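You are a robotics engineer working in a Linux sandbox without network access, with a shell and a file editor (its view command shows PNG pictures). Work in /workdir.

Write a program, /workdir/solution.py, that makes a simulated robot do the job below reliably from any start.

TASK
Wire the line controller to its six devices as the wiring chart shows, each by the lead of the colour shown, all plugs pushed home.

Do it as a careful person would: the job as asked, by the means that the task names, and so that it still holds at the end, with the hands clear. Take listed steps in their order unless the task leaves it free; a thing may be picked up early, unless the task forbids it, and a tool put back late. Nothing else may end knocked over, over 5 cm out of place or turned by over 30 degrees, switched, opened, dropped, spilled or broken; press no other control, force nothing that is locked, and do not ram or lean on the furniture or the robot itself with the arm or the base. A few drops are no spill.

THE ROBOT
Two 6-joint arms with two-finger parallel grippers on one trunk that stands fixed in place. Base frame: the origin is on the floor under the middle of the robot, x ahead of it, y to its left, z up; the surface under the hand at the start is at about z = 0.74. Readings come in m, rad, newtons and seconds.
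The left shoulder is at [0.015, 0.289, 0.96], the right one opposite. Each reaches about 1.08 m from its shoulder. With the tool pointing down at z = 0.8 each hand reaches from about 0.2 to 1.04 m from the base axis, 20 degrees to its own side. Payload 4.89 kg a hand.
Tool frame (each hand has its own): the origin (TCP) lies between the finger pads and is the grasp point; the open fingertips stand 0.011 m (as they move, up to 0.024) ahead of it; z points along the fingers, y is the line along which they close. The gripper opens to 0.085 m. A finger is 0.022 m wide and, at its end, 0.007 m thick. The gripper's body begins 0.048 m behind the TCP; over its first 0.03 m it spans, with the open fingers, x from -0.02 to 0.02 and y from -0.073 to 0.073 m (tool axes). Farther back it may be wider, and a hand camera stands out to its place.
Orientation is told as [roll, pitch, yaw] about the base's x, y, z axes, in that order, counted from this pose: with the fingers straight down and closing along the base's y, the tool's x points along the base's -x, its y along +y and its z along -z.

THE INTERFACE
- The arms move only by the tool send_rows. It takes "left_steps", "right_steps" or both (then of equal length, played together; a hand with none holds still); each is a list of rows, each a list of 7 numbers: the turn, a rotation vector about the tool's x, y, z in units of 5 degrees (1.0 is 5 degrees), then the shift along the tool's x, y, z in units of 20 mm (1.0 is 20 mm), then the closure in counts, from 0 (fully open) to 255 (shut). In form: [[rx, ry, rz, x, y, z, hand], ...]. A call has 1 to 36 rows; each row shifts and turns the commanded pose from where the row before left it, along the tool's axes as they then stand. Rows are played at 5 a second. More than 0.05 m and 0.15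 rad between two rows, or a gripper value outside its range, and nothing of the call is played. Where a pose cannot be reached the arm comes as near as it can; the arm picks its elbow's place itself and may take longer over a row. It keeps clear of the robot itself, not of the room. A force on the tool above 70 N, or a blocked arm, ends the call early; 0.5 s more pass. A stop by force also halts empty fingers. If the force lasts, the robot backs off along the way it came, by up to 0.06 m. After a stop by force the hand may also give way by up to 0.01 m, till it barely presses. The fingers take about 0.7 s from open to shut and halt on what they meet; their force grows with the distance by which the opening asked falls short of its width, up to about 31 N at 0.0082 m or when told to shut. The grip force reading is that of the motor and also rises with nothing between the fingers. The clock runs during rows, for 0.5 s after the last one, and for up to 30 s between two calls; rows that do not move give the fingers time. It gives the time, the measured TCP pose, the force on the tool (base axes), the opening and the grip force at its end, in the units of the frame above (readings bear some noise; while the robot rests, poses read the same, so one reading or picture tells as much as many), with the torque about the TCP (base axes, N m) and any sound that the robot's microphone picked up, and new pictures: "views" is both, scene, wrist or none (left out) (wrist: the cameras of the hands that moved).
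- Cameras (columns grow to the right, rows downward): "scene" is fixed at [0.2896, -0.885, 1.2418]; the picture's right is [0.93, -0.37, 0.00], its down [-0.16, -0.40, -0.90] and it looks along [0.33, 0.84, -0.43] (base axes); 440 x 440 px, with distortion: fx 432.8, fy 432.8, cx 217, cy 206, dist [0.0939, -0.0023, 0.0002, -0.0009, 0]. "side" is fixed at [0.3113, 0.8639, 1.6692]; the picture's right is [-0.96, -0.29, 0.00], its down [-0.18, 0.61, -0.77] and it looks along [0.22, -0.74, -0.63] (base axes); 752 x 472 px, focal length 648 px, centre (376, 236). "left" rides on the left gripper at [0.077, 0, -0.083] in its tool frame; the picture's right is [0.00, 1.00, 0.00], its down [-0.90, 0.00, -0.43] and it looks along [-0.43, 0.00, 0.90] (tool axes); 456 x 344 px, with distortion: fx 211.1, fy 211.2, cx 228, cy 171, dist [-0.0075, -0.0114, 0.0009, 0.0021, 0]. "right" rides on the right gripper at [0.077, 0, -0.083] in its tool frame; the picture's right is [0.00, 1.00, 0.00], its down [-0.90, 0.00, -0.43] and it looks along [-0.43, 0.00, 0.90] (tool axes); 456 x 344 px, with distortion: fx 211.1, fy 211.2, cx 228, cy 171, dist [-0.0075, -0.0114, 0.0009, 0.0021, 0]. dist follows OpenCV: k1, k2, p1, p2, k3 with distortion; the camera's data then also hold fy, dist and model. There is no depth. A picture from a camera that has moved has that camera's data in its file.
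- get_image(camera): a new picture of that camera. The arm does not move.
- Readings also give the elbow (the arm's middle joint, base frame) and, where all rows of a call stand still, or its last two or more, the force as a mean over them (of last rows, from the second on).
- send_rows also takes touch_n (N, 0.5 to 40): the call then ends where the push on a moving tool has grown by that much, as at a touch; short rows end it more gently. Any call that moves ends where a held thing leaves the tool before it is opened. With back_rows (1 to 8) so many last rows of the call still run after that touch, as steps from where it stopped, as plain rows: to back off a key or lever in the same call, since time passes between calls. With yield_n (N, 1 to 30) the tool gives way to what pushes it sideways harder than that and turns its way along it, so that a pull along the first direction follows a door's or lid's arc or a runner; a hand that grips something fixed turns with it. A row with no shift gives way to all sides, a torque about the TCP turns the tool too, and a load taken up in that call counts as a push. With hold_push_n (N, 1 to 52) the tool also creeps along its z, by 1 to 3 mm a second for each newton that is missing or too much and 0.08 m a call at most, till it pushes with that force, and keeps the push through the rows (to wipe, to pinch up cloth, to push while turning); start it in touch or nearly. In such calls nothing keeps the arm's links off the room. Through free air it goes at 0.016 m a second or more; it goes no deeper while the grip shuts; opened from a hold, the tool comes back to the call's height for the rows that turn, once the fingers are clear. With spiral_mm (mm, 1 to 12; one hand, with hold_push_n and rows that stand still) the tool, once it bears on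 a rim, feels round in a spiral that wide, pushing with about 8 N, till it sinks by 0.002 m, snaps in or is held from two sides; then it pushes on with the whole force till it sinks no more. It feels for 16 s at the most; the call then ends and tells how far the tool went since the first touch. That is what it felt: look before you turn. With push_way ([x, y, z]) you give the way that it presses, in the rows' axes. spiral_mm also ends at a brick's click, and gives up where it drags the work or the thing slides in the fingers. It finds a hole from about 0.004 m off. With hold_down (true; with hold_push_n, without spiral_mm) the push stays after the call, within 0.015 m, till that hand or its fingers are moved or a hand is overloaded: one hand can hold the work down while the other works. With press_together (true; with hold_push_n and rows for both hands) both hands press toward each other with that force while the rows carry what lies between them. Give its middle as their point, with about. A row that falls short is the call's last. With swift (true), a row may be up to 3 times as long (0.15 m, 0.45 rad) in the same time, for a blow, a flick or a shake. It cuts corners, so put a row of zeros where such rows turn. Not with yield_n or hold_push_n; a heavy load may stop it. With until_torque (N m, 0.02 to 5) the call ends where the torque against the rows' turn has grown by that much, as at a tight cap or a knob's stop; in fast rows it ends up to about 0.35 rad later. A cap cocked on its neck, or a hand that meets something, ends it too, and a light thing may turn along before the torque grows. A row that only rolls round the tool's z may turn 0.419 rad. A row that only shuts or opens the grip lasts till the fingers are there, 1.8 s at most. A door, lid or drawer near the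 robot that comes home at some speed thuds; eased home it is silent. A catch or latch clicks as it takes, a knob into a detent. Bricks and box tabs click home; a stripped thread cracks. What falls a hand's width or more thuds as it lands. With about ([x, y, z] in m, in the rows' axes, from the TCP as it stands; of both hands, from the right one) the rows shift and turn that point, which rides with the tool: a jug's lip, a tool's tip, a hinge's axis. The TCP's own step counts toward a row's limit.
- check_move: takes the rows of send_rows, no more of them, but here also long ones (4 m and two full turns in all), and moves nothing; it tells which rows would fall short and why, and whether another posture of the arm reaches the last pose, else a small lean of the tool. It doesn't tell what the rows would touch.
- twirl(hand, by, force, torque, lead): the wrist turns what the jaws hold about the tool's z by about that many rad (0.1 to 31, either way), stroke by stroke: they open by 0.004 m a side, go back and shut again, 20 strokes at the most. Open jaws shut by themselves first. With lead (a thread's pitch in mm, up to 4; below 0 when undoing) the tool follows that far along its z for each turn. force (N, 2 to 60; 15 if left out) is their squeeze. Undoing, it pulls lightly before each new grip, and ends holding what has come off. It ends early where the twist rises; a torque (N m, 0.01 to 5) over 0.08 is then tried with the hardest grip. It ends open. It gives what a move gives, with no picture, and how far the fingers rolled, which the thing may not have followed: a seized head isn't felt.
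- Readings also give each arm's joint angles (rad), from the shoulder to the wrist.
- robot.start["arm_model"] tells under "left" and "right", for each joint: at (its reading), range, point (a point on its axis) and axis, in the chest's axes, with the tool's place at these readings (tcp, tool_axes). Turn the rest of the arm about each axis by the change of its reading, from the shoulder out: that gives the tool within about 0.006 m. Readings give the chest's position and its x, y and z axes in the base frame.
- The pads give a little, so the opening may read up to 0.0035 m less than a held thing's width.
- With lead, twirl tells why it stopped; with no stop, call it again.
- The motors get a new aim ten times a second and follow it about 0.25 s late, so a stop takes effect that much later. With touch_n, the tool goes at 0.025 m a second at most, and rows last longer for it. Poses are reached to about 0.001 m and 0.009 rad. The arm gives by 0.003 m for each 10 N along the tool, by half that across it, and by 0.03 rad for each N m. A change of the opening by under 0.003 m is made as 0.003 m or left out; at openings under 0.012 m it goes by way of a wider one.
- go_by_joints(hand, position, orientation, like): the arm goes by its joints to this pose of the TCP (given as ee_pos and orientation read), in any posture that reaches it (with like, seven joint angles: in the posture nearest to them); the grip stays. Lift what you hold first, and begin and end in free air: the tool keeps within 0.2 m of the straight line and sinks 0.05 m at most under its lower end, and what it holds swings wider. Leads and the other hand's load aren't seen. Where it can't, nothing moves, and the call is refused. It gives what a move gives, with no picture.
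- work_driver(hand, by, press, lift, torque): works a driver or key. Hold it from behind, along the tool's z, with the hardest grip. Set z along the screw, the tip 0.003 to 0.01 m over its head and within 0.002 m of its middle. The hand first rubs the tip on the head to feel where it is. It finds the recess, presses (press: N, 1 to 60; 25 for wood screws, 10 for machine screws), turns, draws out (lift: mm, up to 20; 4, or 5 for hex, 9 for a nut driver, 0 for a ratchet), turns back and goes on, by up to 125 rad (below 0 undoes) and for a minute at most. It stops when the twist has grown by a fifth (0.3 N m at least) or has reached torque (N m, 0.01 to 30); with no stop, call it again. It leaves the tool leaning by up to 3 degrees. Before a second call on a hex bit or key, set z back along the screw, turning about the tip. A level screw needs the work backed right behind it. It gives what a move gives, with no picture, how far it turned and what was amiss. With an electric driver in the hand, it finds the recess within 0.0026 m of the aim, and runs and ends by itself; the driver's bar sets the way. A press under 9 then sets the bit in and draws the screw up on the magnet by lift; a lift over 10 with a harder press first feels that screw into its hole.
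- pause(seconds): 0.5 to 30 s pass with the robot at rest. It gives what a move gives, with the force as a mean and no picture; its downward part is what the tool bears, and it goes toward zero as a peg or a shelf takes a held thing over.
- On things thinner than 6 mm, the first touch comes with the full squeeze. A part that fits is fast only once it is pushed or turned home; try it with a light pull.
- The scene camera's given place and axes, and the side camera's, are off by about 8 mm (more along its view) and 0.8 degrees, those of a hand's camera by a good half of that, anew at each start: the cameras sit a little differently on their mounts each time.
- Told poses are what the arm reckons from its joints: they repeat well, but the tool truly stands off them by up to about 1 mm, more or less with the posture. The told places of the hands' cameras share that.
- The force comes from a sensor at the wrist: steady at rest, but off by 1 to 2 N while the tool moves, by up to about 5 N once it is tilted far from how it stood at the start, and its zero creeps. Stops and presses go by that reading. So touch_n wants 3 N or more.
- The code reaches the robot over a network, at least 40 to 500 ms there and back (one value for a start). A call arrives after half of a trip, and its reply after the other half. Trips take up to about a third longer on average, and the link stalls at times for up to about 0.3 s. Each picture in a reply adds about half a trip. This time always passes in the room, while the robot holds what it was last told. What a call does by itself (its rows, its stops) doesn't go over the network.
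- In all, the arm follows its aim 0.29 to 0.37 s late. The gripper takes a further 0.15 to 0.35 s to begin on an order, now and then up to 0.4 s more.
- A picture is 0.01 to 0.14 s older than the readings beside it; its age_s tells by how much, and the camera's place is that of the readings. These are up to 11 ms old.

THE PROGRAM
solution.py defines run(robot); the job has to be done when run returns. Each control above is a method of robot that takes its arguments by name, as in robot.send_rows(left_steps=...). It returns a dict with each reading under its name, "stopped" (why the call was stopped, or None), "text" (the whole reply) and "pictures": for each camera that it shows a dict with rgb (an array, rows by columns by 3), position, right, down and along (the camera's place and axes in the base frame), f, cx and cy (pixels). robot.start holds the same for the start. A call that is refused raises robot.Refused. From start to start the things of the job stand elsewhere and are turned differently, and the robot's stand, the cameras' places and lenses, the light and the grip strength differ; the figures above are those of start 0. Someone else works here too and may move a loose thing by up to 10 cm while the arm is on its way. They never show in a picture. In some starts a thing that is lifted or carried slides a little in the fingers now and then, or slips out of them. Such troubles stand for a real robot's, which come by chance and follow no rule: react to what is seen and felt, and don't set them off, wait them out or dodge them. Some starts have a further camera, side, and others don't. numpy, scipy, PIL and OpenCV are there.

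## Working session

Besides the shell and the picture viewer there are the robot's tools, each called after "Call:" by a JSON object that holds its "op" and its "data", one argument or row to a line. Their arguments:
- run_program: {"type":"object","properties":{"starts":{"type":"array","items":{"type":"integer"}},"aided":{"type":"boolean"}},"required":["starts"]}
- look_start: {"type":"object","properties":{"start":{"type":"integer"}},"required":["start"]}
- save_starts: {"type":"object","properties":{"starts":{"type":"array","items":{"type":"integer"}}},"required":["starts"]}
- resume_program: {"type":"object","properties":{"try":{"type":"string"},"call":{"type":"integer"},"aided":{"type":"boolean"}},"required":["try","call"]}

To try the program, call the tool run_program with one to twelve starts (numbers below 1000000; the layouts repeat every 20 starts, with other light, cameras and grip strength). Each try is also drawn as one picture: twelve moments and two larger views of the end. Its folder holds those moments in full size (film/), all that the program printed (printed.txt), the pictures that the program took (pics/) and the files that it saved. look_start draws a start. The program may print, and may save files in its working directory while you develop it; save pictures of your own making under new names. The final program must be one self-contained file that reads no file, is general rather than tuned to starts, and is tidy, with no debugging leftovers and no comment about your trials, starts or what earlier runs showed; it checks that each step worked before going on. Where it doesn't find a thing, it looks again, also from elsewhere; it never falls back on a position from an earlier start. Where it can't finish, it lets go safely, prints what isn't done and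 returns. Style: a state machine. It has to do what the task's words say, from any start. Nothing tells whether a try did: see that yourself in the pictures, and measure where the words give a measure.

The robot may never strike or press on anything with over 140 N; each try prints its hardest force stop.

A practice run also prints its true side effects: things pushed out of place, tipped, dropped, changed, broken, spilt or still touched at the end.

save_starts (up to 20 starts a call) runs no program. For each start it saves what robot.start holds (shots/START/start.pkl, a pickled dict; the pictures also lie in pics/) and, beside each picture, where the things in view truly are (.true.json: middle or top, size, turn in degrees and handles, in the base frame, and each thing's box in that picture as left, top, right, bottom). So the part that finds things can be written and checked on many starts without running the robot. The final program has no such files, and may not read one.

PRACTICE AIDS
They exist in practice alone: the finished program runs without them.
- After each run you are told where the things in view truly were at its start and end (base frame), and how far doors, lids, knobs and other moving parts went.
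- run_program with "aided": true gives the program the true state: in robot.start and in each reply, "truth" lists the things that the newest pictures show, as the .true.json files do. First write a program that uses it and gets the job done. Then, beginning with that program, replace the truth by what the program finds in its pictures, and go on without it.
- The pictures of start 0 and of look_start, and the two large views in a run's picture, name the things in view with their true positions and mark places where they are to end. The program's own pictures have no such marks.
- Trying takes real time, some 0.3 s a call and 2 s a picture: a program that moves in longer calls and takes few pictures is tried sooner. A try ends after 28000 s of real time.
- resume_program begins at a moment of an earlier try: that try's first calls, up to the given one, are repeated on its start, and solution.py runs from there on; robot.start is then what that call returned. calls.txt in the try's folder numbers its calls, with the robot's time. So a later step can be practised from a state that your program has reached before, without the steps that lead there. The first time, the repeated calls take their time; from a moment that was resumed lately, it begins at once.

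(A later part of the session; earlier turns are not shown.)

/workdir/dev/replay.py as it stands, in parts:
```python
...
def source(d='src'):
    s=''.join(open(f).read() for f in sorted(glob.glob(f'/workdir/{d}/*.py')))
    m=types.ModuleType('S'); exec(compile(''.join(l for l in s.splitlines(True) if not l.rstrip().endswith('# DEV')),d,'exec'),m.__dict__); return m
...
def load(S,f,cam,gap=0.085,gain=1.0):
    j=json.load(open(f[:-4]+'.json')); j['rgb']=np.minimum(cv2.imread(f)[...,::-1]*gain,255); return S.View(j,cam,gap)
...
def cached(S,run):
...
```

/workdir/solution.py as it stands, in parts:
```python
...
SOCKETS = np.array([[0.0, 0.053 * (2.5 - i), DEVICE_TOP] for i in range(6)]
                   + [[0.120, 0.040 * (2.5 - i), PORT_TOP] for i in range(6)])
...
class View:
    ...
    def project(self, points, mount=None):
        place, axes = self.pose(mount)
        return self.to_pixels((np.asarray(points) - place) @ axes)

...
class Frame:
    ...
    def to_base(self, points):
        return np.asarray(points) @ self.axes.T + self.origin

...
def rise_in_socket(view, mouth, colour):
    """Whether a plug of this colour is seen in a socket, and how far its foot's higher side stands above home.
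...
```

```bash
cd /workdir; grep "==\|touch at" runs/044_start723/log.txt | grep -v next_plug | awk '{if($2=="==") printf "%s@%s ", $3,$NF; else printf "(%s) ", $4}' | sed 's/find_plug@[0-9]* //g; s/give_way@[0-9]* //g' | cut -c1-1200; echo; grep -A8 -m1 "== free_plug" runs/044_start723/log.txt | cut -c1-130
```

```text
take_plug@412 (8.4) take_plug@422 (11.2) take_plug@434 (10.9) free_plug@440 take_plug@453 (-0.7) lay_out@463 take_plug@472 (-0.6) carry_to_device@482 line_up@486 sweep@488 push_in@492 press_home@495 leave_plug@501 take_plug@505 (-0.4) carry_to_port@515 line_up@516 sweep@518 push_in@522 press_home@525 leave_plug@531 inspect@533 finish@563 

[966] == free_plug orange right call 440
   #441 967.3 r [ 0.5539 -0.2639  0.7754] y27 t0 e[0. 0. 0.] F[0.1 0.2 1.3] g0.02  
   #442 968.8 r [ 0.5534 -0.2638  0.8804] y27 t0 e[-0.5  0.1  0.4] F[0.8 0.1 0.7] g0.02  
   #443 970.4 r [ 0.5797 -0.2515  0.8328] y27 t0 e[ 0.9 -0.2 -0.2] F[ 0.5 -0.2  0.8] g0.0  
   #444 978.5 r [ 0.5791 -0.2514  0.7973] y27 t0 e[ 0.3 -0.1 24.3] F[ 0.  -0.7  0.7] g0.0  
   #445 984.1 r [ 0.5794 -0.2512  0.7728] y27 t0 e[ 0.6  0.1 -0.2] F[ 0.8 -0.6  2. ] g0.0  
   #446 990.5 r [ 0.5288 -0.2768  0.7727] y27 t0 e[-0.7 -0.2 -0.1] F[0.6 0.  0.2] g0.0  
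   #447 991.8 r [ 0.5291 -0.2763  0.8324] y27 t0 e[ 0.3  0.5 -0.3] F[ 1.1 -1.1  0.1] g0.0  
[992] == give_way orange right call 447
```

```bash
cd /workdir && python dev/build.py final && awk 'length>120' solution.py; grep -c "DEV\|debug" solution.py; cp solution.py tmp/final_045.py; rm -rf src_045; cp -r src src_045; diff tmp/final_041.py solution.py | grep -c '^[<>]'; timeout 450 python -u dev/fuzz.py 4 | cut -c1-60,200-330 | rev | cut -c1-110 | rev
```

```text
1539 lines
8
22bash: rev: command not found
bash: rev: command not found
```

```bash
cd /workdir && grep -n "DEV\|debug" solution.py | cut -c1-70 | grep -v DEVICE; timeout 450 python -u dev/fuzz.py 4 > tmp/f.txt 2>&1; awk '{print substr($0,1,12), substr($0,length($0)-62)}' tmp/f.txt
```

```text
0 0 830 ['12 2 of 12 plugs have snapped home and are seen in their sockets']
1 0.15 1068  1 of 12 plugs have snapped home and are seen in their sockets']
2 0.3 1815 [ 7 of 12 plugs have snapped home and are seen in their sockets']
3 0.5 1495 [ 1 of 12 plugs have snapped home and are seen in their sockets']
{} {}
```

Call:
{"op": "run_program", "data": {
  "starts": [740,741,742,743,744,745,748,751,753,757,759,763],
  "aided": false
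}}

```text
start 740: the program ran to its end; ended at 1148 s after 529 calls; force stops 0; side effects: none; picture: runs/045_start740/film.png
truly, at the start (base frame, m): red lead middle [0.868, 0.185, 0.743]; red plug middle [0.759, 0.222, 0.746], turned -101.0 degrees; red plug middle [0.753, 0.191, 0.746], turned -101.0 degrees; white lead middle [0.793, -0.413, 0.743]; white plug middle [0.681, -0.404, 0.746], turned -89.0 degrees; white plug middle [0.68, -0.424, 0.746], turned -92.0 degrees; blue lead middle [0.623, -0.052, 0.767]; blue plug middle [0.515, -0.037, 0.746], turned -88.0 degrees; blue plug middle [0.516, -0.068, 0.746], turned -88.0 degrees; yellow lead middle [0.621, -0.422, 0.743]; yellow plug middle [0.519, -0.37, 0.746], turned -84.0 degrees; yellow plug middle [0.522, -0.402, 0.746], turned -84.0 degrees; purple lead middle [0.799, 0.102, 0.743]; purple plug middle [0.691, 0.139, 0.746], turned -101.0 degrees; purple plug middle [0.685, 0.107, 0.746], turned -101.0 degrees; orange lead middle [0.716, -0.364, 0.743]
truly, at the end (base frame, m): red lead middle [0.774, -0.033, 0.812]; red plug middle [0.679, -0.108, 0.788], turned -47.0 degrees; red plug middle [0.799, -0.035, 0.802], turned 30.0 degrees; white lead middle [0.781, -0.028, 0.826]; white plug middle [0.679, -0.003, 0.788], turned -47.0 degrees; white plug middle [0.799, -0.075, 0.802], turned 171.0 degrees; blue lead middle [0.765, -0.126, 0.819]; blue plug middle [0.799, -0.115, 0.802], turned -80.0 degrees; blue plug middle [0.679, -0.215, 0.788], turned -87.0 degrees; yellow lead middle [0.753, -0.066, 0.84]; yellow plug middle [0.8, -0.155, 0.802], turned -132.0 degrees; yellow plug middle [0.679, -0.056, 0.788], turned -74.0 degrees; purple lead middle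 [0.762, -0.183, 0.837]; purple plug middle [0.679, -0.267, 0.788], turned -46.0 degrees; purple plug middle [0.799, -0.195, 0.802], turned 45.0 degrees; orange lead middle [0.753, -0.153, 0.846]
chart: port 1 red to device 3, port 2 white to device 1, port 3 blue to device 5, port 4 yellow to device 2, port 5 purple to device 6, port 6 orange to device 4
12 of 12 plugs have snapped home and are seen in their sockets

start 741: the program ran to its end; ended at 1046 s after 476 calls; force stops 0; side effects: none; picture: runs/045_start741/film.png
truly, at the start (base frame, m): red lead middle [0.602, 0.252, 0.743]; red plug middle [0.499, 0.247, 0.746], turned -103.0 degrees; red plug middle [0.492, 0.216, 0.746], turned -103.0 degrees; white lead middle [0.66, -0.179, 0.743]; white plug middle [0.547, -0.162, 0.746], turned -90.0 degrees; white plug middle [0.546, -0.194, 0.746], turned -90.0 degrees; blue lead middle [0.747, 0.218, 0.743]; blue plug middle [0.634, 0.237, 0.746], turned -92.0 degrees; blue plug middle [0.633, 0.205, 0.746], turned -92.0 degrees; yellow lead middle [0.846, -0.413, 0.743]; yellow plug middle [0.734, -0.39, 0.746], turned -94.0 degrees; yellow plug middle [0.732, -0.422, 0.746], turned -94.0 degrees; purple lead middle [0.83, 0.272, 0.743]; purple plug middle [0.734, 0.303, 0.746], turned -124.0 degrees; purple plug middle [0.716, 0.277, 0.746], turned -124.0 degrees; orange lead middle [0.612, -0.162, 0.746]
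truly, at the end (base frame, m): red lead middle [0.761, 0.065, 0.815]; red plug middle [0.679, 0.042, 0.788], turned -118.0 degrees; red plug middle [0.799, 0.115, 0.802], turned 158.0 degrees; white lead middle [0.774, 0.151, 0.824]; white plug middle [0.799, 0.075, 0.802], turned -170.0 degrees; white plug middle [0.679, 0.148, 0.788], turned -131.0 degrees; blue lead middle [0.773, 0.01, 0.817]; blue plug middle [0.68, -0.064, 0.788], turned -120.0 degrees; blue plug middle [0.799, 0.035, 0.802], turned 98.0 degrees; yellow lead middle [0.769, 0.087, 0.839]; yellow plug middle [0.799, -0.005, 0.802], turned -61.0 degrees; yellow plug middle [0.679, 0.094, 0.788], turned -76.0 degrees; purple lead middle [0.755, -0.107, 0.812]; purple plug middle [0.799, -0.045, 0.802], turned -169.0 degrees; purple plug middle [0.679, -0.117, 0.788], turned -110.0 degrees; orange lead middle [0.791, -0.025, 0.834]
chart: port 1 red to device 3, port 2 white to device 1, port 3 blue to device 5, port 4 yellow to device 2, port 5 purple to device 6, port 6 orange to device 4
12 of 12 plugs have snapped home and are seen in their sockets

start 742: the program ran to its end; ended at 1103 s after 511 calls; force stops 0; side effects: none; picture: runs/045_start742/film.png
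truly, at the start (base frame, m): red lead middle [0.528, 0.233, 0.743]; red plug middle [0.416, 0.207, 0.746], turned -69.0 degrees; red plug middle [0.428, 0.177, 0.746], turned -69.0 degrees; white lead middle [0.531, -0.234, 0.764]; white plug middle [0.425, -0.238, 0.746], turned -82.0 degrees; white plug middle [0.429, -0.271, 0.746], turned -82.0 degrees; blue lead middle [0.545, 0.044, 0.775]; blue plug middle [0.445, 0.075, 0.746], turned -95.0 degrees; blue plug middle [0.443, 0.043, 0.746], turned -95.0 degrees; yellow lead middle [0.726, -0.404, 0.743]; yellow plug middle [0.616, -0.436, 0.746], turned -66.0 degrees; yellow plug middle [0.629, -0.465, 0.746], turned -66.0 degrees; purple lead middle [0.622, 0.122, 0.743]; purple plug middle [0.512, 0.155, 0.746], turned -99.0 degrees; purple plug middle [0.508, 0.123, 0.746], turned -99.0 degrees; orange lead middle [0.694, -0.293, 0.743]
truly, at the end (base frame, m): red lead middle [0.681, -0.019, 0.812]; red plug middle [0.58, -0.058, 0.788], turned -133.0 degrees; red plug middle [0.699, 0.015, 0.802], turned 98.0 degrees; white lead middle [0.663, 0.049, 0.813]; white plug middle [0.579, 0.048, 0.788], turned -66.0 degrees; white plug middle [0.699, -0.025, 0.802], turned 137.0 degrees; blue lead middle [0.626, -0.118, 0.824]; blue plug middle [0.699, -0.065, 0.802], turned -133.0 degrees; blue plug middle [0.579, -0.164, 0.788], turned -151.0 degrees; yellow lead middle [0.663, -0.016, 0.841]; yellow plug middle [0.699, -0.105, 0.802], turned -98.0 degrees; yellow plug middle [0.579, -0.005, 0.788], turned -63.0 degrees; purple lead middle [0.674, -0.144, 0.825]; purple plug middle [0.579, -0.217, 0.788], turned -106.0 degrees; purple plug middle [0.7, -0.145, 0.802], turned 67.0 degrees; orange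 lead middle [0.659, -0.107, 0.829]
chart: port 1 red to device 3, port 2 white to device 1, port 3 blue to device 5, port 4 yellow to device 2, port 5 purple to device 6, port 6 orange to device 4
12 of 12 plugs have snapped home and are seen in their sockets

start 743: the program ran to its end; ended at 1095 s after 480 calls; force stops 0; side effects: none; picture: runs/045_start743/film.png
truly, at the start (base frame, m): red lead middle [0.659, 0.11, 0.743]; red plug middle [0.545, 0.116, 0.746], turned -85.0 degrees; red plug middle [0.548, 0.084, 0.746], turned -85.0 degrees; white lead middle [0.587, -0.321, 0.746]; white plug middle [0.491, -0.261, 0.746], turned -84.0 degrees; white plug middle [0.495, -0.293, 0.746], turned -84.0 degrees; blue lead middle [0.617, 0.039, 0.743]; blue plug middle [0.532, 0.023, 0.746], turned -117.0 degrees; blue plug middle [0.518, -0.005, 0.746], turned -117.0 degrees; yellow lead middle [0.766, -0.476, 0.743]; yellow plug middle [0.652, -0.462, 0.746], turned -89.0 degrees; yellow plug middle [0.653, -0.494, 0.746], turned -89.0 degrees; purple lead middle [0.716, 0.209, 0.743]; purple plug middle [0.602, 0.195, 0.746], turned -75.0 degrees; purple plug middle [0.61, 0.164, 0.746], turned -75.0 degrees; orange lead middle [0.695, -0.336, 0.743]
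truly, at the end (base frame, m): red lead middle [0.751, -0.028, 0.799]; red plug middle [0.679, -0.108, 0.788], turned -116.0 degrees; red plug middle [0.799, -0.035, 0.802], turned 67.0 degrees; white lead middle [0.7, -0.049, 0.812]; white plug middle [0.679, -0.002, 0.788], turned -83.0 degrees; white plug middle [0.799, -0.075, 0.802], turned -170.0 degrees; blue lead middle [0.743, -0.15, 0.81]; blue plug middle [0.679, -0.214, 0.788], turned -112.0 degrees; blue plug middle [0.799, -0.115, 0.802], turned -168.0 degrees; yellow lead middle [0.771, -0.075, 0.844]; yellow plug middle [0.679, -0.055, 0.788], turned -81.0 degrees; yellow plug middle [0.799, -0.155, 0.802], turned 139.0 degrees; purple lead middle [0.745, -0.242, 0.817]; purple plug middle [0.799, -0.195, 0.802], turned 172.0 degrees; purple plug middle [0.679, -0.267, 0.788], turned -101.0 degrees; orange lead middle [0.753, -0.161, 0.854]
chart: port 1 red to device 3, port 2 white to device 1, port 3 blue to device 5, port 4 yellow to device 2, port 5 purple to device 6, port 6 orange to device 4
12 of 12 plugs have snapped home and are seen in their sockets

start 744: the program ran to its end; ended at 1098 s after 518 calls; force stops 0; side effects: none; picture: runs/045_start744/film.png
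truly, at the start (base frame, m): red lead middle [0.551, 0.165, 0.743]; red plug middle [0.46, 0.157, 0.746], turned -118.0 degrees; red plug middle [0.445, 0.129, 0.746], turned -118.0 degrees; white lead middle [0.758, -0.324, 0.743]; white plug middle [0.644, -0.331, 0.746], turned -79.0 degrees; white plug middle [0.65, -0.363, 0.746], turned -79.0 degrees; blue lead middle [0.57, 0.074, 0.766]; blue plug middle [0.473, 0.026, 0.746], turned -51.0 degrees; blue plug middle [0.493, 0.001, 0.746], turned -51.0 degrees; yellow lead middle [0.788, -0.422, 0.743]; yellow plug middle [0.677, -0.398, 0.746], turned -94.0 degrees; yellow plug middle [0.674, -0.43, 0.746], turned -94.0 degrees; purple lead middle [0.643, 0.114, 0.743]; purple plug middle [0.53, 0.133, 0.746], turned -92.0 degrees; purple plug middle [0.529, 0.102, 0.746], turned -92.0 degrees; orange lead middle [0.568, -0.283, 0.744]
truly, at the end (base frame, m): red lead middle [0.673, 0.007, 0.806]; red plug middle [0.749, 0.015, 0.802], turned 30.0 degrees; red plug middle [0.629, -0.058, 0.788], turned 150.0 degrees; white lead middle [0.723, 0.054, 0.82]; white plug middle [0.749, -0.025, 0.802], turned -98.0 degrees; white plug middle [0.629, 0.048, 0.788], turned -47.0 degrees; blue lead middle [0.674, -0.121, 0.825]; blue plug middle [0.749, -0.065, 0.802], turned -130.0 degrees; blue plug middle [0.629, -0.165, 0.788], turned -98.0 degrees; yellow lead middle [0.715, -0.026, 0.841]; yellow plug middle [0.629, -0.006, 0.788], turned -83.0 degrees; yellow plug middle [0.749, -0.105, 0.802], turned 124.0 degrees; purple lead middle [0.737, -0.164, 0.811]; purple plug middle [0.629, -0.217, 0.788], turned -46.0 degrees; purple plug middle [0.749, -0.145, 0.802], turned 175.0 degrees; orange lead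 middle [0.684, -0.103, 0.83]
chart: port 1 red to device 3, port 2 white to device 1, port 3 blue to device 5, port 4 yellow to device 2, port 5 purple to device 6, port 6 orange to device 4
12 of 12 plugs have snapped home and are seen in their sockets

start 745: the program ran to its end; ended at 1353 s after 590 calls; force stops 0; side effects: none; picture: runs/045_start745/film.png
truly, at the start (base frame, m): red lead middle [0.799, 0.311, 0.743]; red plug middle [0.696, 0.259, 0.746], turned -55.0 degrees; red plug middle [0.715, 0.233, 0.746], turned -55.0 degrees; white lead middle [0.638, -0.281, 0.743]; white plug middle [0.523, -0.29, 0.746], turned -57.0 degrees; white plug middle [0.54, -0.317, 0.746], turned -57.0 degrees; blue lead middle [0.6, 0.064, 0.765]; blue plug middle [0.5, 0.019, 0.746], turned -54.0 degrees; blue plug middle [0.519, -0.007, 0.746], turned -54.0 degrees; yellow lead middle [0.657, -0.373, 0.743]; yellow plug middle [0.546, -0.403, 0.746], turned -67.0 degrees; yellow plug middle [0.559, -0.432, 0.746], turned -67.0 degrees; purple lead middle [0.701, 0.106, 0.743]; purple plug middle [0.6, 0.144, 0.746], turned -116.0 degrees; purple plug middle [0.586, 0.115, 0.746], turned -116.0 degrees; orange lead middle [0.584, -0.203, 0.746]
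truly, at the end (base frame, m): red lead middle [0.763, 0.017, 0.799]; red plug middle [0.679, -0.059, 0.788], turned -133.0 degrees; red plug middle [0.799, 0.015, 0.802], turned -8.0 degrees; white lead middle [0.768, 0.043, 0.811]; white plug middle [0.679, 0.047, 0.788], turned -81.0 degrees; white plug middle [0.799, -0.025, 0.802], turned 172.0 degrees; blue lead middle [0.776, -0.083, 0.816]; blue plug middle [0.679, -0.165, 0.788], turned -10.0 degrees; blue plug middle [0.799, -0.065, 0.802], turned 67.0 degrees; yellow lead middle [0.769, -0.014, 0.846]; yellow plug middle [0.799, -0.105, 0.802], turned -40.0 degrees; yellow plug middle [0.679, -0.005, 0.788], turned -64.0 degrees; purple lead middle [0.778, -0.172, 0.811]; purple plug middle [0.679, -0.217, 0.788], turned -98.0 degrees; purple plug middle [0.799, -0.145, 0.802], turned 120.0 degrees; orange lead middle [0.698, -0.186, 0.818]
chart: port 1 red to device 3, port 2 white to device 1, port 3 blue to device 5, port 4 yellow to device 2, port 5 purple to device 6, port 6 orange to device 4
12 of 12 plugs have snapped home and are seen in their sockets

start 748: the program ran to its end; ended at 1037 s after 488 calls; force stops 0; side effects: none; picture: runs/045_start748/film.png
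truly, at the start (base frame, m): red lead middle [0.549, 0.355, 0.743]; red plug middle [0.439, 0.323, 0.746], turned -66.0 degrees; red plug middle [0.452, 0.293, 0.746], turned -66.0 degrees; white lead middle [0.754, -0.25, 0.743]; white plug middle [0.64, -0.242, 0.746], turned -86.0 degrees; white plug middle [0.642, -0.274, 0.746], turned -86.0 degrees; blue lead middle [0.651, 0.234, 0.745]; blue plug middle [0.532, 0.237, 0.746], turned -87.0 degrees; blue plug middle [0.544, 0.214, 0.746], turned -86.0 degrees; yellow lead middle [0.567, -0.319, 0.743]; yellow plug middle [0.471, -0.256, 0.746], turned -115.0 degrees; yellow plug middle [0.457, -0.285, 0.746], turned -115.0 degrees; purple lead middle [0.555, 0.21, 0.743]; purple plug middle [0.441, 0.194, 0.746], turned -72.0 degrees; purple plug middle [0.453, 0.163, 0.746], turned -80.0 degrees; orange lead middle [0.541, -0.141, 0.744]
truly, at the end (base frame, m): red lead middle [0.691, 0.126, 0.813]; red plug middle [0.749, 0.115, 0.802], turned 172.0 degrees; red plug middle [0.629, 0.042, 0.788], turned -133.0 degrees; white lead middle [0.727, 0.126, 0.83]; white plug middle [0.629, 0.148, 0.788], turned -48.0 degrees; white plug middle [0.749, 0.075, 0.802], turned 154.0 degrees; blue lead middle [0.683, 0.034, 0.801]; blue plug middle [0.629, -0.065, 0.788], turned -64.0 degrees; blue plug middle [0.749, 0.035, 0.802], turned 27.0 degrees; yellow lead middle [0.732, 0.052, 0.827]; yellow plug middle [0.629, 0.095, 0.788], turned -63.0 degrees; yellow plug middle [0.749, -0.005, 0.802], turned -154.0 degrees; purple lead middle [0.724, -0.084, 0.812]; purple plug middle [0.629, -0.117, 0.788], turned -102.0 degrees; purple plug middle [0.749, -0.045, 0.802], turned 119.0 degrees; orange lead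 middle [0.738, -0.032, 0.813]
chart: port 1 red to device 3, port 2 white to device 1, port 3 blue to device 5, port 4 yellow to device 2, port 5 purple to device 6, port 6 orange to device 4
12 of 12 plugs have snapped home and are seen in their sockets

start 751: the program ran to its end; ended at 1066 s after 489 calls; force stops 0; side effects: none; picture: runs/045_start751/film.png
truly, at the start (base frame, m): red lead middle [0.643, 0.161, 0.743]; red plug middle [0.542, 0.215, 0.746], turned -110.0 degrees; red plug middle [0.531, 0.185, 0.746], turned -110.0 degrees; white lead middle [0.605, -0.176, 0.774]; white plug middle [0.512, -0.222, 0.746], turned -60.0 degrees; white plug middle [0.527, -0.25, 0.746], turned -60.0 degrees; blue lead middle [0.623, -0.063, 0.774]; blue plug middle [0.546, 0.011, 0.746], turned -125.0 degrees; blue plug middle [0.528, -0.014, 0.746], turned -125.0 degrees; yellow lead middle [0.761, -0.368, 0.744]; yellow plug middle [0.654, -0.41, 0.746], turned -59.0 degrees; yellow plug middle [0.67, -0.436, 0.746], turned -60.0 degrees; purple lead middle [0.673, 0.116, 0.744]; purple plug middle [0.564, 0.139, 0.746], turned -102.0 degrees; purple plug middle [0.558, 0.108, 0.746], turned -102.0 degrees; orange lead middle [0.787, -0.345, 0.744]
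truly, at the end (base frame, m): red lead middle [0.736, 0.035, 0.819]; red plug middle [0.799, 0.015, 0.802], turned 158.0 degrees; red plug middle [0.679, -0.058, 0.788], turned -114.0 degrees; white lead middle [0.773, 0.062, 0.816]; white plug middle [0.679, 0.047, 0.788], turned -28.0 degrees; white plug middle [0.799, -0.025, 0.802], turned 68.0 degrees; blue lead middle [0.724, -0.113, 0.81]; blue plug middle [0.799, -0.065, 0.802], turned -147.0 degrees; blue plug middle [0.679, -0.165, 0.788], turned -134.0 degrees; yellow lead middle [0.767, -0.011, 0.832]; yellow plug middle [0.799, -0.105, 0.802], turned -38.0 degrees; yellow plug middle [0.679, -0.006, 0.788], turned -65.0 degrees; purple lead middle [0.773, -0.137, 0.82]; purple plug middle [0.799, -0.145, 0.802], turned -23.0 degrees; purple plug middle [0.679, -0.217, 0.788], turned -66.0 degrees; orange lead middle [0.76, -0.108, 0.819]
chart: port 1 red to device 3, port 2 white to device 1, port 3 blue to device 5, port 4 yellow to device 2, port 5 purple to device 6, port 6 orange to device 4
12 of 12 plugs have snapped home and are seen in their sockets

start 753: the program ran to its end; ended at 1020 s after 493 calls; force stops 0; side effects: none; picture: runs/045_start753/film.png
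truly, at the start (base frame, m): red lead middle [0.588, 0.243, 0.743]; red plug middle [0.474, 0.256, 0.746], turned -89.0 degrees; red plug middle [0.475, 0.225, 0.746], turned -89.0 degrees; white lead middle [0.571, -0.225, 0.765]; white plug middle [0.469, -0.261, 0.746], turned -56.0 degrees; white plug middle [0.486, -0.288, 0.746], turned -56.0 degrees; blue lead middle [0.593, 0.048, 0.762]; blue plug middle [0.492, 0.053, 0.746], turned -89.0 degrees; blue plug middle [0.492, 0.022, 0.746], turned -92.0 degrees; yellow lead middle [0.677, -0.34, 0.744]; yellow plug middle [0.562, -0.381, 0.746], turned -64.0 degrees; yellow plug middle [0.594, -0.407, 0.746], turned -67.0 degrees; purple lead middle [0.747, 0.234, 0.743]; purple plug middle [0.639, 0.196, 0.746], turned -62.0 degrees; purple plug middle [0.654, 0.167, 0.746], turned -62.0 degrees; orange lead middle [0.694, -0.309, 0.743]
truly, at the end (base frame, m): red lead middle [0.711, 0.018, 0.799]; red plug middle [0.629, -0.058, 0.788], turned -133.0 degrees; red plug middle [0.749, 0.015, 0.802], turned -8.0 degrees; white lead middle [0.713, 0.053, 0.819]; white plug middle [0.749, -0.025, 0.802], turned -77.0 degrees; white plug middle [0.629, 0.048, 0.788], turned -67.0 degrees; blue lead middle [0.717, -0.134, 0.814]; blue plug middle [0.629, -0.164, 0.788], turned -79.0 degrees; blue plug middle [0.749, -0.065, 0.802], turned 82.0 degrees; yellow lead middle [0.715, -0.013, 0.842]; yellow plug middle [0.749, -0.104, 0.802], turned -42.0 degrees; yellow plug middle [0.629, -0.005, 0.788], turned -83.0 degrees; purple lead middle [0.742, -0.169, 0.824]; purple plug middle [0.629, -0.217, 0.788], turned -117.0 degrees; purple plug middle [0.749, -0.145, 0.802], turned -8.0 degrees; orange lead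 middle [0.712, -0.108, 0.823]
chart: port 1 red to device 3, port 2 white to device 1, port 3 blue to device 5, port 4 yellow to device 2, port 5 purple to device 6, port 6 orange to device 4
12 of 12 plugs have snapped home and are seen in their sockets

start 757: the program ran to its end; ended at 1289 s after 584 calls; force stops 0; side effects: none; picture: runs/045_start757/film.png
truly, at the start (base frame, m): red lead middle [0.899, 0.283, 0.743]; red plug middle [0.788, 0.31, 0.746], turned -95.0 degrees; red plug middle [0.785, 0.278, 0.746], turned -95.0 degrees; white lead middle [0.848, -0.305, 0.743]; white plug middle [0.737, -0.281, 0.746], turned -94.0 degrees; white plug middle [0.734, -0.313, 0.746], turned -94.0 degrees; blue lead middle [0.686, 0.099, 0.763]; blue plug middle [0.583, 0.095, 0.746], turned -85.0 degrees; blue plug middle [0.585, 0.064, 0.746], turned -87.0 degrees; yellow lead middle [0.88, -0.423, 0.743]; yellow plug middle [0.775, -0.379, 0.746], turned -105.0 degrees; yellow plug middle [0.766, -0.41, 0.746], turned -105.0 degrees; purple lead middle [0.698, 0.205, 0.743]; purple plug middle [0.584, 0.196, 0.746], turned -78.0 degrees; purple plug middle [0.591, 0.165, 0.746], turned -78.0 degrees; orange lead middle [0.649, -0.198, 0.744]
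truly, at the end (base frame, m): red lead middle [0.844, 0.02, 0.813]; red plug middle [0.729, -0.009, 0.788], turned -47.0 degrees; red plug middle [0.849, 0.065, 0.802], turned -169.0 degrees; white lead middle [0.822, 0.106, 0.833]; white plug middle [0.849, 0.025, 0.802], turned -98.0 degrees; white plug middle [0.729, 0.098, 0.788], turned -47.0 degrees; blue lead middle [0.771, -0.063, 0.833]; blue plug middle [0.849, -0.015, 0.802], turned -168.0 degrees; blue plug middle [0.729, -0.114, 0.788], turned -64.0 degrees; yellow lead middle [0.816, 0.032, 0.836]; yellow plug middle [0.849, -0.055, 0.802], turned 173.0 degrees; yellow plug middle [0.729, 0.044, 0.788], turned -83.0 degrees; purple lead middle [0.819, -0.148, 0.801]; purple plug middle [0.729, -0.167, 0.788], turned -98.0 degrees; purple plug middle [0.849, -0.095, 0.802], turned 141.0 degrees; orange lead middle [0.772, -0.077, 0.837]
chart: port 1 red to device 3, port 2 white to device 1, port 3 blue to device 5, port 4 yellow to device 2, port 5 purple to device 6, port 6 orange to device 4
12 of 12 plugs have snapped home and are seen in their sockets

start 759: the program ran to its end; ended at 1260 s after 599 calls; force stops 0; side effects: none; picture: runs/045_start759/film.png
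truly, at the start (base frame, m): red lead middle [0.69, 0.327, 0.743]; red plug middle [0.61, 0.41, 0.746], turned -128.0 degrees; red plug middle [0.591, 0.385, 0.746], turned -128.0 degrees; white lead middle [0.525, -0.154, 0.743]; white plug middle [0.441, -0.084, 0.746], turned -82.0 degrees; white plug middle [0.445, -0.116, 0.746], turned -82.0 degrees; blue lead middle [0.538, 0.198, 0.755]; blue plug middle [0.427, 0.202, 0.746], turned -85.0 degrees; blue plug middle [0.429, 0.171, 0.746], turned -85.0 degrees; yellow lead middle [0.597, -0.337, 0.743]; yellow plug middle [0.503, -0.271, 0.746], turned -118.0 degrees; yellow plug middle [0.489, -0.299, 0.746], turned -118.0 degrees; purple lead middle [0.554, 0.253, 0.748]; purple plug middle [0.452, 0.294, 0.746], turned -114.0 degrees; purple plug middle [0.439, 0.265, 0.746], turned -114.0 degrees; orange lead middle [0.693, -0.161, 0.743]
truly, at the end (base frame, m): red lead middle [0.652, 0.173, 0.799]; red plug middle [0.579, 0.092, 0.788], turned -113.0 degrees; red plug middle [0.699, 0.165, 0.802], turned -8.0 degrees; white lead middle [0.598, 0.138, 0.813]; white plug middle [0.699, 0.125, 0.802], turned 173.0 degrees; white plug middle [0.579, 0.198, 0.788], turned -79.0 degrees; blue lead middle [0.696, 0.018, 0.819]; blue plug middle [0.699, 0.085, 0.802], turned -119.0 degrees; blue plug middle [0.579, -0.014, 0.788], turned -26.0 degrees; yellow lead middle [0.678, 0.131, 0.826]; yellow plug middle [0.699, 0.045, 0.802], turned -40.0 degrees; yellow plug middle [0.579, 0.144, 0.788], turned -83.0 degrees; purple lead middle [0.645, -0.032, 0.805]; purple plug middle [0.579, -0.067, 0.788], turned -7.0 degrees; purple plug middle [0.699, 0.005, 0.802], turned -149.0 degrees; orange lead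 middle [0.679, 0.033, 0.821]
chart: port 1 red to device 3, port 2 white to device 1, port 3 blue to device 5, port 4 yellow to device 2, port 5 purple to device 6, port 6 orange to device 4
12 of 12 plugs have snapped home and are seen in their sockets

start 763: the program ran to its end; ended at 1127 s after 530 calls; force stops 0; side effects: none; picture: runs/045_start763/film.png
truly, at the start (base frame, m): red lead middle [0.659, 0.11, 0.743]; red plug middle [0.545, 0.116, 0.746], turned -85.0 degrees; red plug middle [0.548, 0.084, 0.746], turned -85.0 degrees; white lead middle [0.587, -0.321, 0.746]; white plug middle [0.491, -0.261, 0.746], turned -84.0 degrees; white plug middle [0.495, -0.293, 0.746], turned -84.0 degrees; blue lead middle [0.617, 0.039, 0.743]; blue plug middle [0.532, 0.023, 0.746], turned -117.0 degrees; blue plug middle [0.518, -0.005, 0.746], turned -117.0 degrees; yellow lead middle [0.766, -0.476, 0.743]; yellow plug middle [0.652, -0.462, 0.746], turned -89.0 degrees; yellow plug middle [0.653, -0.494, 0.746], turned -89.0 degrees; purple lead middle [0.716, 0.209, 0.743]; purple plug middle [0.602, 0.195, 0.746], turned -75.0 degrees; purple plug middle [0.61, 0.164, 0.746], turned -75.0 degrees; orange lead middle [0.695, -0.336, 0.743]
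truly, at the end (base frame, m): red lead middle [0.762, -0.093, 0.816]; red plug middle [0.679, -0.108, 0.788], turned -129.0 degrees; red plug middle [0.799, -0.035, 0.802], turned -169.0 degrees; white lead middle [0.754, 0.003, 0.83]; white plug middle [0.8, -0.074, 0.802], turned -114.0 degrees; white plug middle [0.679, -0.002, 0.788], turned -66.0 degrees; blue lead middle [0.746, -0.162, 0.825]; blue plug middle [0.679, -0.214, 0.788], turned -106.0 degrees; blue plug middle [0.799, -0.115, 0.802], turned 172.0 degrees; yellow lead middle [0.771, -0.065, 0.841]; yellow plug middle [0.679, -0.055, 0.788], turned -63.0 degrees; yellow plug middle [0.799, -0.155, 0.802], turned 136.0 degrees; purple lead middle [0.773, -0.253, 0.814]; purple plug middle [0.679, -0.267, 0.788], turned -98.0 degrees; purple plug middle [0.799, -0.195, 0.802], turned 138.0 degrees; orange lead middle [0.754, -0.153, 0.852]
chart: port 1 red to device 3, port 2 white to device 1, port 3 blue to device 5, port 4 yellow to device 2, port 5 purple to device 6, port 6 orange to device 4
12 of 12 plugs have snapped home and are seen in their sockets
```

```bash
cd /workdir; cmp solution.py tmp/final_045.py && cmp solution.py runs/045_start763/solution.py && echo "same file"; grep -l mishap runs/045_*/printed.txt; timeout 560 python -u dev/t_orange.py $(ls runs | grep ^045_)
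```

```text
same file
740 orange device/port mm 0.4 None readings [4, 0] others -0.8 0.8
741 orange device/port mm -0.0 0.4 readings [4, 4] others 0.0 0.9
742 orange device/port mm -0.2 0.4 readings [11, 9] others -0.3 1.2
743 orange device/port mm -0.3 -0.8 readings [4, 4] others -0.6 0.1
744 orange device/port mm 1.1 0.4 readings [9, 5] others -0.2 0.9
745 orange device/port mm 0.8 0.8 readings [10, 9] others -0.8 0.6
748 orange device/port mm 0.2 0.3 readings [15, 14] others -0.5 1.0
751 orange device/port mm -0.4 0.0 readings [3, 3] others -0.4 0.9
753 orange device/port mm 0.6 0.4 readings [12, 9] others 0.0 0.9
757 orange device/port mm 1.1 None readings [2, 0] others -0.1 1.4
759 orange device/port mm 0.3 0.1 readings [6, 4] others -0.4 0.3
763 orange device/port mm -0.2 1.0 readings [12, 9] others -0.6 0.8
```

View /workdir/tmp/m.png

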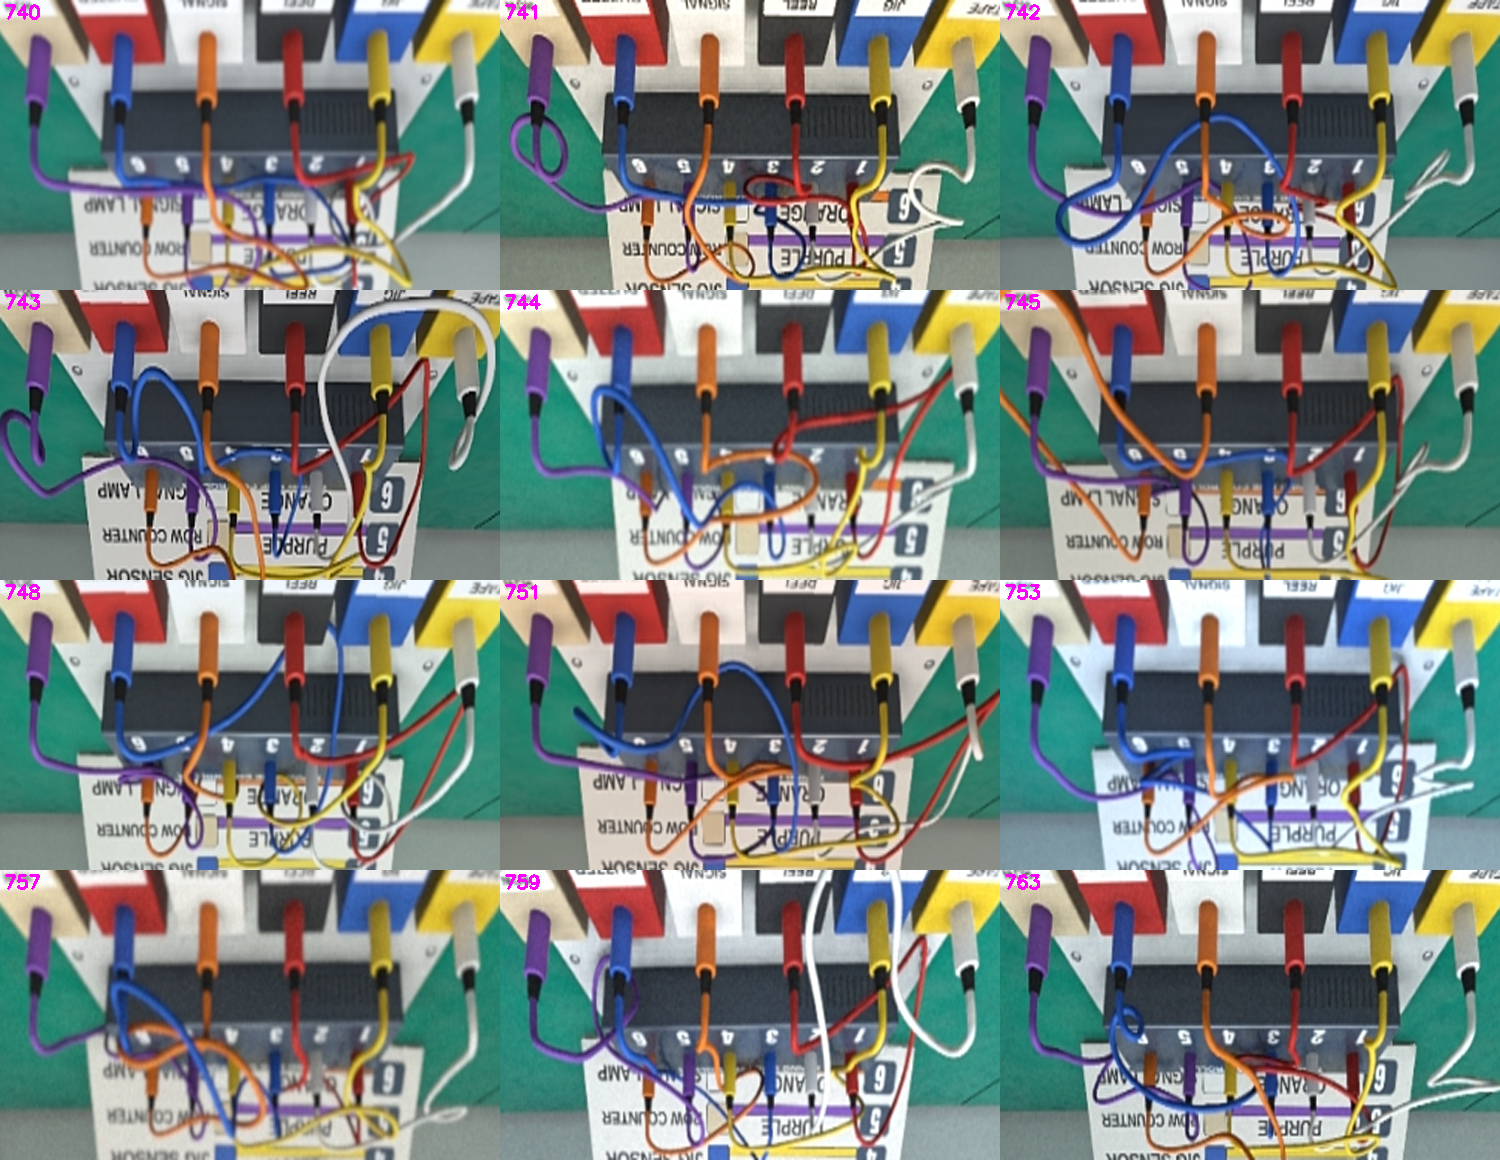

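```bash
cd /workdir && cmp solution.py tmp/final_045.py && echo same && wc -l solution.py && cat dev/t_orange.py && cat dev/pic.py && cat dev/story.py
```

```text
same
1539 solution.py
"t_orange.py RUN.. : heights of the orange plugs from the last pictures, and a sheet of close views of them -> tmp/m.png"
import sys; sys.path.insert(0,'/workdir/dev')
from replay import *
from multiprocessing import Pool
cv2.setNumThreads(1)
col=dict(zip([2,0,4,1,5,3,6,7,8,9,10,11],['red','white','blue','yellow','purple','orange']*2))
def job(run):
    S=source(); cams,boards,P=cached(S,run); b=boards['right']; n=1
    while P[-n][0]-P[-n-1][0]<=2: n+=1
    V=[load(S,f,cams[h]) for _,h,f in P[-n-3:]][3:]
    M={i:[r*1000 for s,r in (S.rise_in_socket(v,b.to_base(S.SOCKETS[i]),col[i]) for v in V) if r is not None] for i in range(12)}
    med={i:round(float(np.median(m)),1) if m else None for i,m in M.items()}
    v=V[0]; (x0,y0),(x1,y1)=[f(v.project(b.to_base(np.vstack([S.SOCKETS+[0,0,-.01],S.SOCKETS+[0,0,.06]]))),axis=0) for f in (np.min,np.max)]
    im=cv2.resize(v.raw[max(0,int(y0)-8):int(y1)+8,max(0,int(x0)-18):int(x1)+18].astype(np.uint8)[...,::-1],(500,290),interpolation=cv2.INTER_CUBIC)
    cv2.putText(im,run[-3:],(4,18),0,.6,(255,0,255),2)
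    return run[-3:],med,[len(M[3]),len(M[11])],im
if __name__=='__main__':
    R=Pool(2).map(job,sys.argv[1:])
    for r,med,n,_ in R: print(r,'orange device/port mm',med[3],med[11],'readings',n,'others',min(v for i,v in med.items() if v is not None and i not in(3,11)),max(v for i,v in med.items() if v is not None and i not in(3,11)))
    ims=[r[3] for r in R]
    while len(ims)%3: ims.append(ims[0]*0)
    cv2.imwrite('/workdir/tmp/m.png',np.vstack([np.hstack(ims[i:i+3]) for i in range(0,len(ims),3)]))
"pic.py cols scale RUN:call[,call..] ... -> tmp/m.png (call numbers as in log.txt; suffix f = flip, c = crop to the hand)"
import sys,re,glob,cv2,numpy as np
cols,sc=int(sys.argv[1]),float(sys.argv[2]); ims=[]
for a in sys.argv[3:]:
    run,calls=a.split(':')
    nums=[int(l.split()[0]) for l in open(f'/workdir/runs/{run}/calls.txt') if 'get_image' in l]
    files=sorted((f for f in glob.glob(f'/workdir/runs/{run}/pics/*.png') if '/000_' not in f),key=lambda f:int(f.split('/')[-1].split('_')[0]))
    files=files[len(files)-len(nums):] if len(files)>len(nums) else files; nums=nums[len(nums)-len(files):]
    for c in calls.split(','):
        n=int(re.match(r'\d+',c)[0]); im=cv2.imread(files[nums.index(n)])
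        if 'side' in files[nums.index(n)]: im=im[40:440,130:660]
        if 'c' in c: im=cv2.resize(im[150:322,114:342],None,fx=2,fy=2,interpolation=cv2.INTER_CUBIC)
        if 'f' in c: im=im[::-1,::-1].copy()
        im=cv2.resize(im,(int(456*sc),int(344*sc)),interpolation=cv2.INTER_CUBIC)
        cv2.putText(im,f'{run[-2:]}#{n}',(4,16),0,.55,(255,0,255),2); ims.append(im)
while len(ims)%cols: ims.append(ims[0]*0)
cv2.imwrite('/workdir/tmp/m.png',np.vstack([np.hstack(ims[i:i+cols]) for i in range(0,len(ims),cols)]))
"story.py RUN from to : call, time and camera pose of the pictures of a run (from/to = call numbers); gaps in time of the moves between"
import sys,glob,json,numpy as np
run,a,b=sys.argv[1],int(sys.argv[2]),int(sys.argv[3])
C=[l.split() for l in open(f'/workdir/runs/{run}/calls.txt') if l.split()[0].isdigit()]
I=[c for c in C if 'get_image' in c]
F=sorted((f for f in glob.glob(f'/workdir/runs/{run}/pics/*.json') if '/000_' not in f),key=lambda f:int(f.split('/')[-1].split('_')[0]))
out=[]
for c,f in zip(I,F):
    if a<=int(c[0])<=b:
        j=json.load(open(f)); R=np.array([j['right'],j['down'],j['along']]).T
        ax=R@np.array([[0,1,0],[-.903,0,-.43],[-.43,0,.903]]); tcp=np.array(j['position'])-ax@[.077,0,-.083]
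        out.append(f"#{c[0]} {f.split('_')[-1][0]} {' '.join(str(int(round(1000*v))) for v in tcp)} y{np.degrees(np.arctan2(-ax[0,1],ax[1,1])):.0f} t{np.degrees(np.arctan2(ax[2,0],-ax[2,2])):.0f}")
print(' | '.join(out))
```

```bash
cd /workdir && cat > dev/t_port6.py <<'EOF'
"t_port6.py RUN.. : the last views of ports 5 and 6, with the height of a seated plug's top drawn in -> tmp/m.png"
import sys; sys.path.insert(0,'/workdir/dev')
from replay import *
S=source(); rows=[]
for run in sys.argv[1:]:
    cams,boards,P=cached(S,run); b=boards['right']; ims=[]
    for c,h,f in P[-8:]:
        v=load(S,f,cams[h]); bb=boards.get(h,b)
        r=[S.rise_in_socket(v,bb.to_base(S.SOCKETS[i]),k) for i,k in((11,'orange'),(10,'purple'))]
        print(run[-3:],c,h,[(round(float(s),2),None if x is None else round(x*1000,1)) for s,x in r])
        m=v.project(bb.to_base(np.array([S.SOCKETS[11]+[0,0,.015]])))[0]
        im=cv2.getRectSubPix(v.raw.astype(np.uint8),(70,70),(float(m[0]),float(m[1])))[...,::-1]
        im=cv2.resize(im,(350,350),interpolation=cv2.INTER_CUBIC)[::-1,::-1].copy()
        cv2.putText(im,f'{run[-3:]}#{c}',(4,18),0,.6,(255,0,255),2); ims.append(im)
    rows+= [np.hstack(ims[:4]),np.hstack(ims[4:])]
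cv2.imwrite('/workdir/tmp/m.png',np.vstack(rows))
EOF
python dev/t_port6.py 045_start740 045_start757; tail -n 22 runs/045_start740/printed.txt; tail -n 22 runs/045_start757/printed.txt; grep -n "def rise_in_socket" -A32 solution.py
```

```text
740 514 right [(1.0, None), (1.0, np.float64(0.2))]
740 516 right [(1.0, None), (1.0, np.float64(-0.2))]
740 518 right [(1.0, None), (1.0, np.float64(0.2))]
740 520 right [(1.0, None), (1.0, np.float64(1.2))]
740 522 right [(1.0, None), (1.0, np.float64(1.6))]
740 524 right [(1.0, None), (1.0, np.float64(1.1))]
740 526 right [(1.0, None), (1.0, np.float64(0.4))]
740 528 right [(1.0, None), (1.0, np.float64(0.7))]
757 569 right [(1.0, None), (1.0, np.float64(0.6))]
757 571 right [(1.0, None), (0.0, None)]
757 573 right [(1.0, None), (0.0, None)]
757 575 right [(1.0, None), (0.0, None)]
757 577 right [(1.0, None), (0.0, None)]
757 579 right [(1.0, None), (1.0, None)]
757 581 right [(1.0, None), (0.0, None)]
757 583 right [(1.0, None), (0.0, None)]
chart: port 1 red to device 3, port 2 white to device 1, port 3 blue to device 5, port 4 yellow to device 2, port 5 purple to device 6, port 6 orange to device 4
12 of 12 plugs have snapped home and are seen in their sockets
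chart: port 1 red to device 3, port 2 white to device 1, port 3 blue to device 5, port 4 yellow to device 2, port 5 purple to device 6, port 6 orange to device 4
12 of 12 plugs have snapped home and are seen in their sockets
462:def rise_in_socket(view, mouth, colour):
463-    """Whether a plug of this colour is seen in a socket, and how far its foot's higher side stands above home.
464-
465-    The height is None unless the plug's sleeve shows whole.
466-    """
467-    rises, leans = map(np.ravel, np.meshgrid(np.arange(-0.003, 0.0091, 0.0002), np.arange(-0.2, 0.21, 0.02)))
468-    across = unit(np.cross(UP, mouth - view.pose()[0]))
469-    hue, saturation, value = view.hsv
470-    layers = cv2.merge([likeness(hue, saturation, 1.8 * value, colour), view.layers(colour)[..., 1]])
471-
472-    def share(layer, radius, ups, acrosses):
473-        spots = stencil(ups, acrosses)
474-        heights = rises[:, None, None] + spots[:, :1]
475-        asides = spots[:, 1:] + leans[:, None, None] * heights
476-        values, seen = view.sample(mouth + radius * np.cross(UP, across) + heights * UP + asides * across, layers)
477-        return (values[..., layer] * seen).mean(axis=1)
478-
479-    body = share(0, 0.005, range(8, 27, 3), (-3, 0, 3))
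480-    foot = share(1, 0.0037, (28.5, 29.5, 30.5), (-1, 0, 1)) - share(1, 0.0037, (25.5, 26.5, 27.5), (-1, 0, 1))
481-    top = share(1, 0.002, (36.5, 37.5, 38.5), (-0.5, 0.5)) - share(1, 0.002, (39.5, 40.5, 41.5), (-0.5, 0.5))
482-    middle = (share(1, 0.0015, (32, 34, 36), (-2, 0, 2)) - share(1, 0.0, (32, 34, 36), (-4.5, 4.5))
483-              + share(0, 0.002, (20, 23, 26), (-4.5, 4.5)) - share(0, 0.0, (20, 23, 26), (-7.5, 7.5)))
484-    best = (foot + top + middle - np.abs(leans)).argmax()
485-    seen = body[best] > 0.3 and middle[best] > 0.3 and max(foot[best], top[best]) > 0.45
486-    whole = seen and foot[best] > 0.45 and top[best] > 0.2
487-    return seen, rises[best] + PLUG_RADIUS * abs(leans[best]) if whole else None
488-
489-
490-def slide_in_fingers(view, plug):
491-    """How far a held plug has slid toward its pin, by the edge between body and sleeve; None if that is not seen."""
492-    shifts = np.arange(-0.010, 0.0061, 0.0002)
493-    across = unit(np.cross(plug.way, plug.centre - view.pose()[0]))
494-    front = unit(np.cross(plug.way, across))
```

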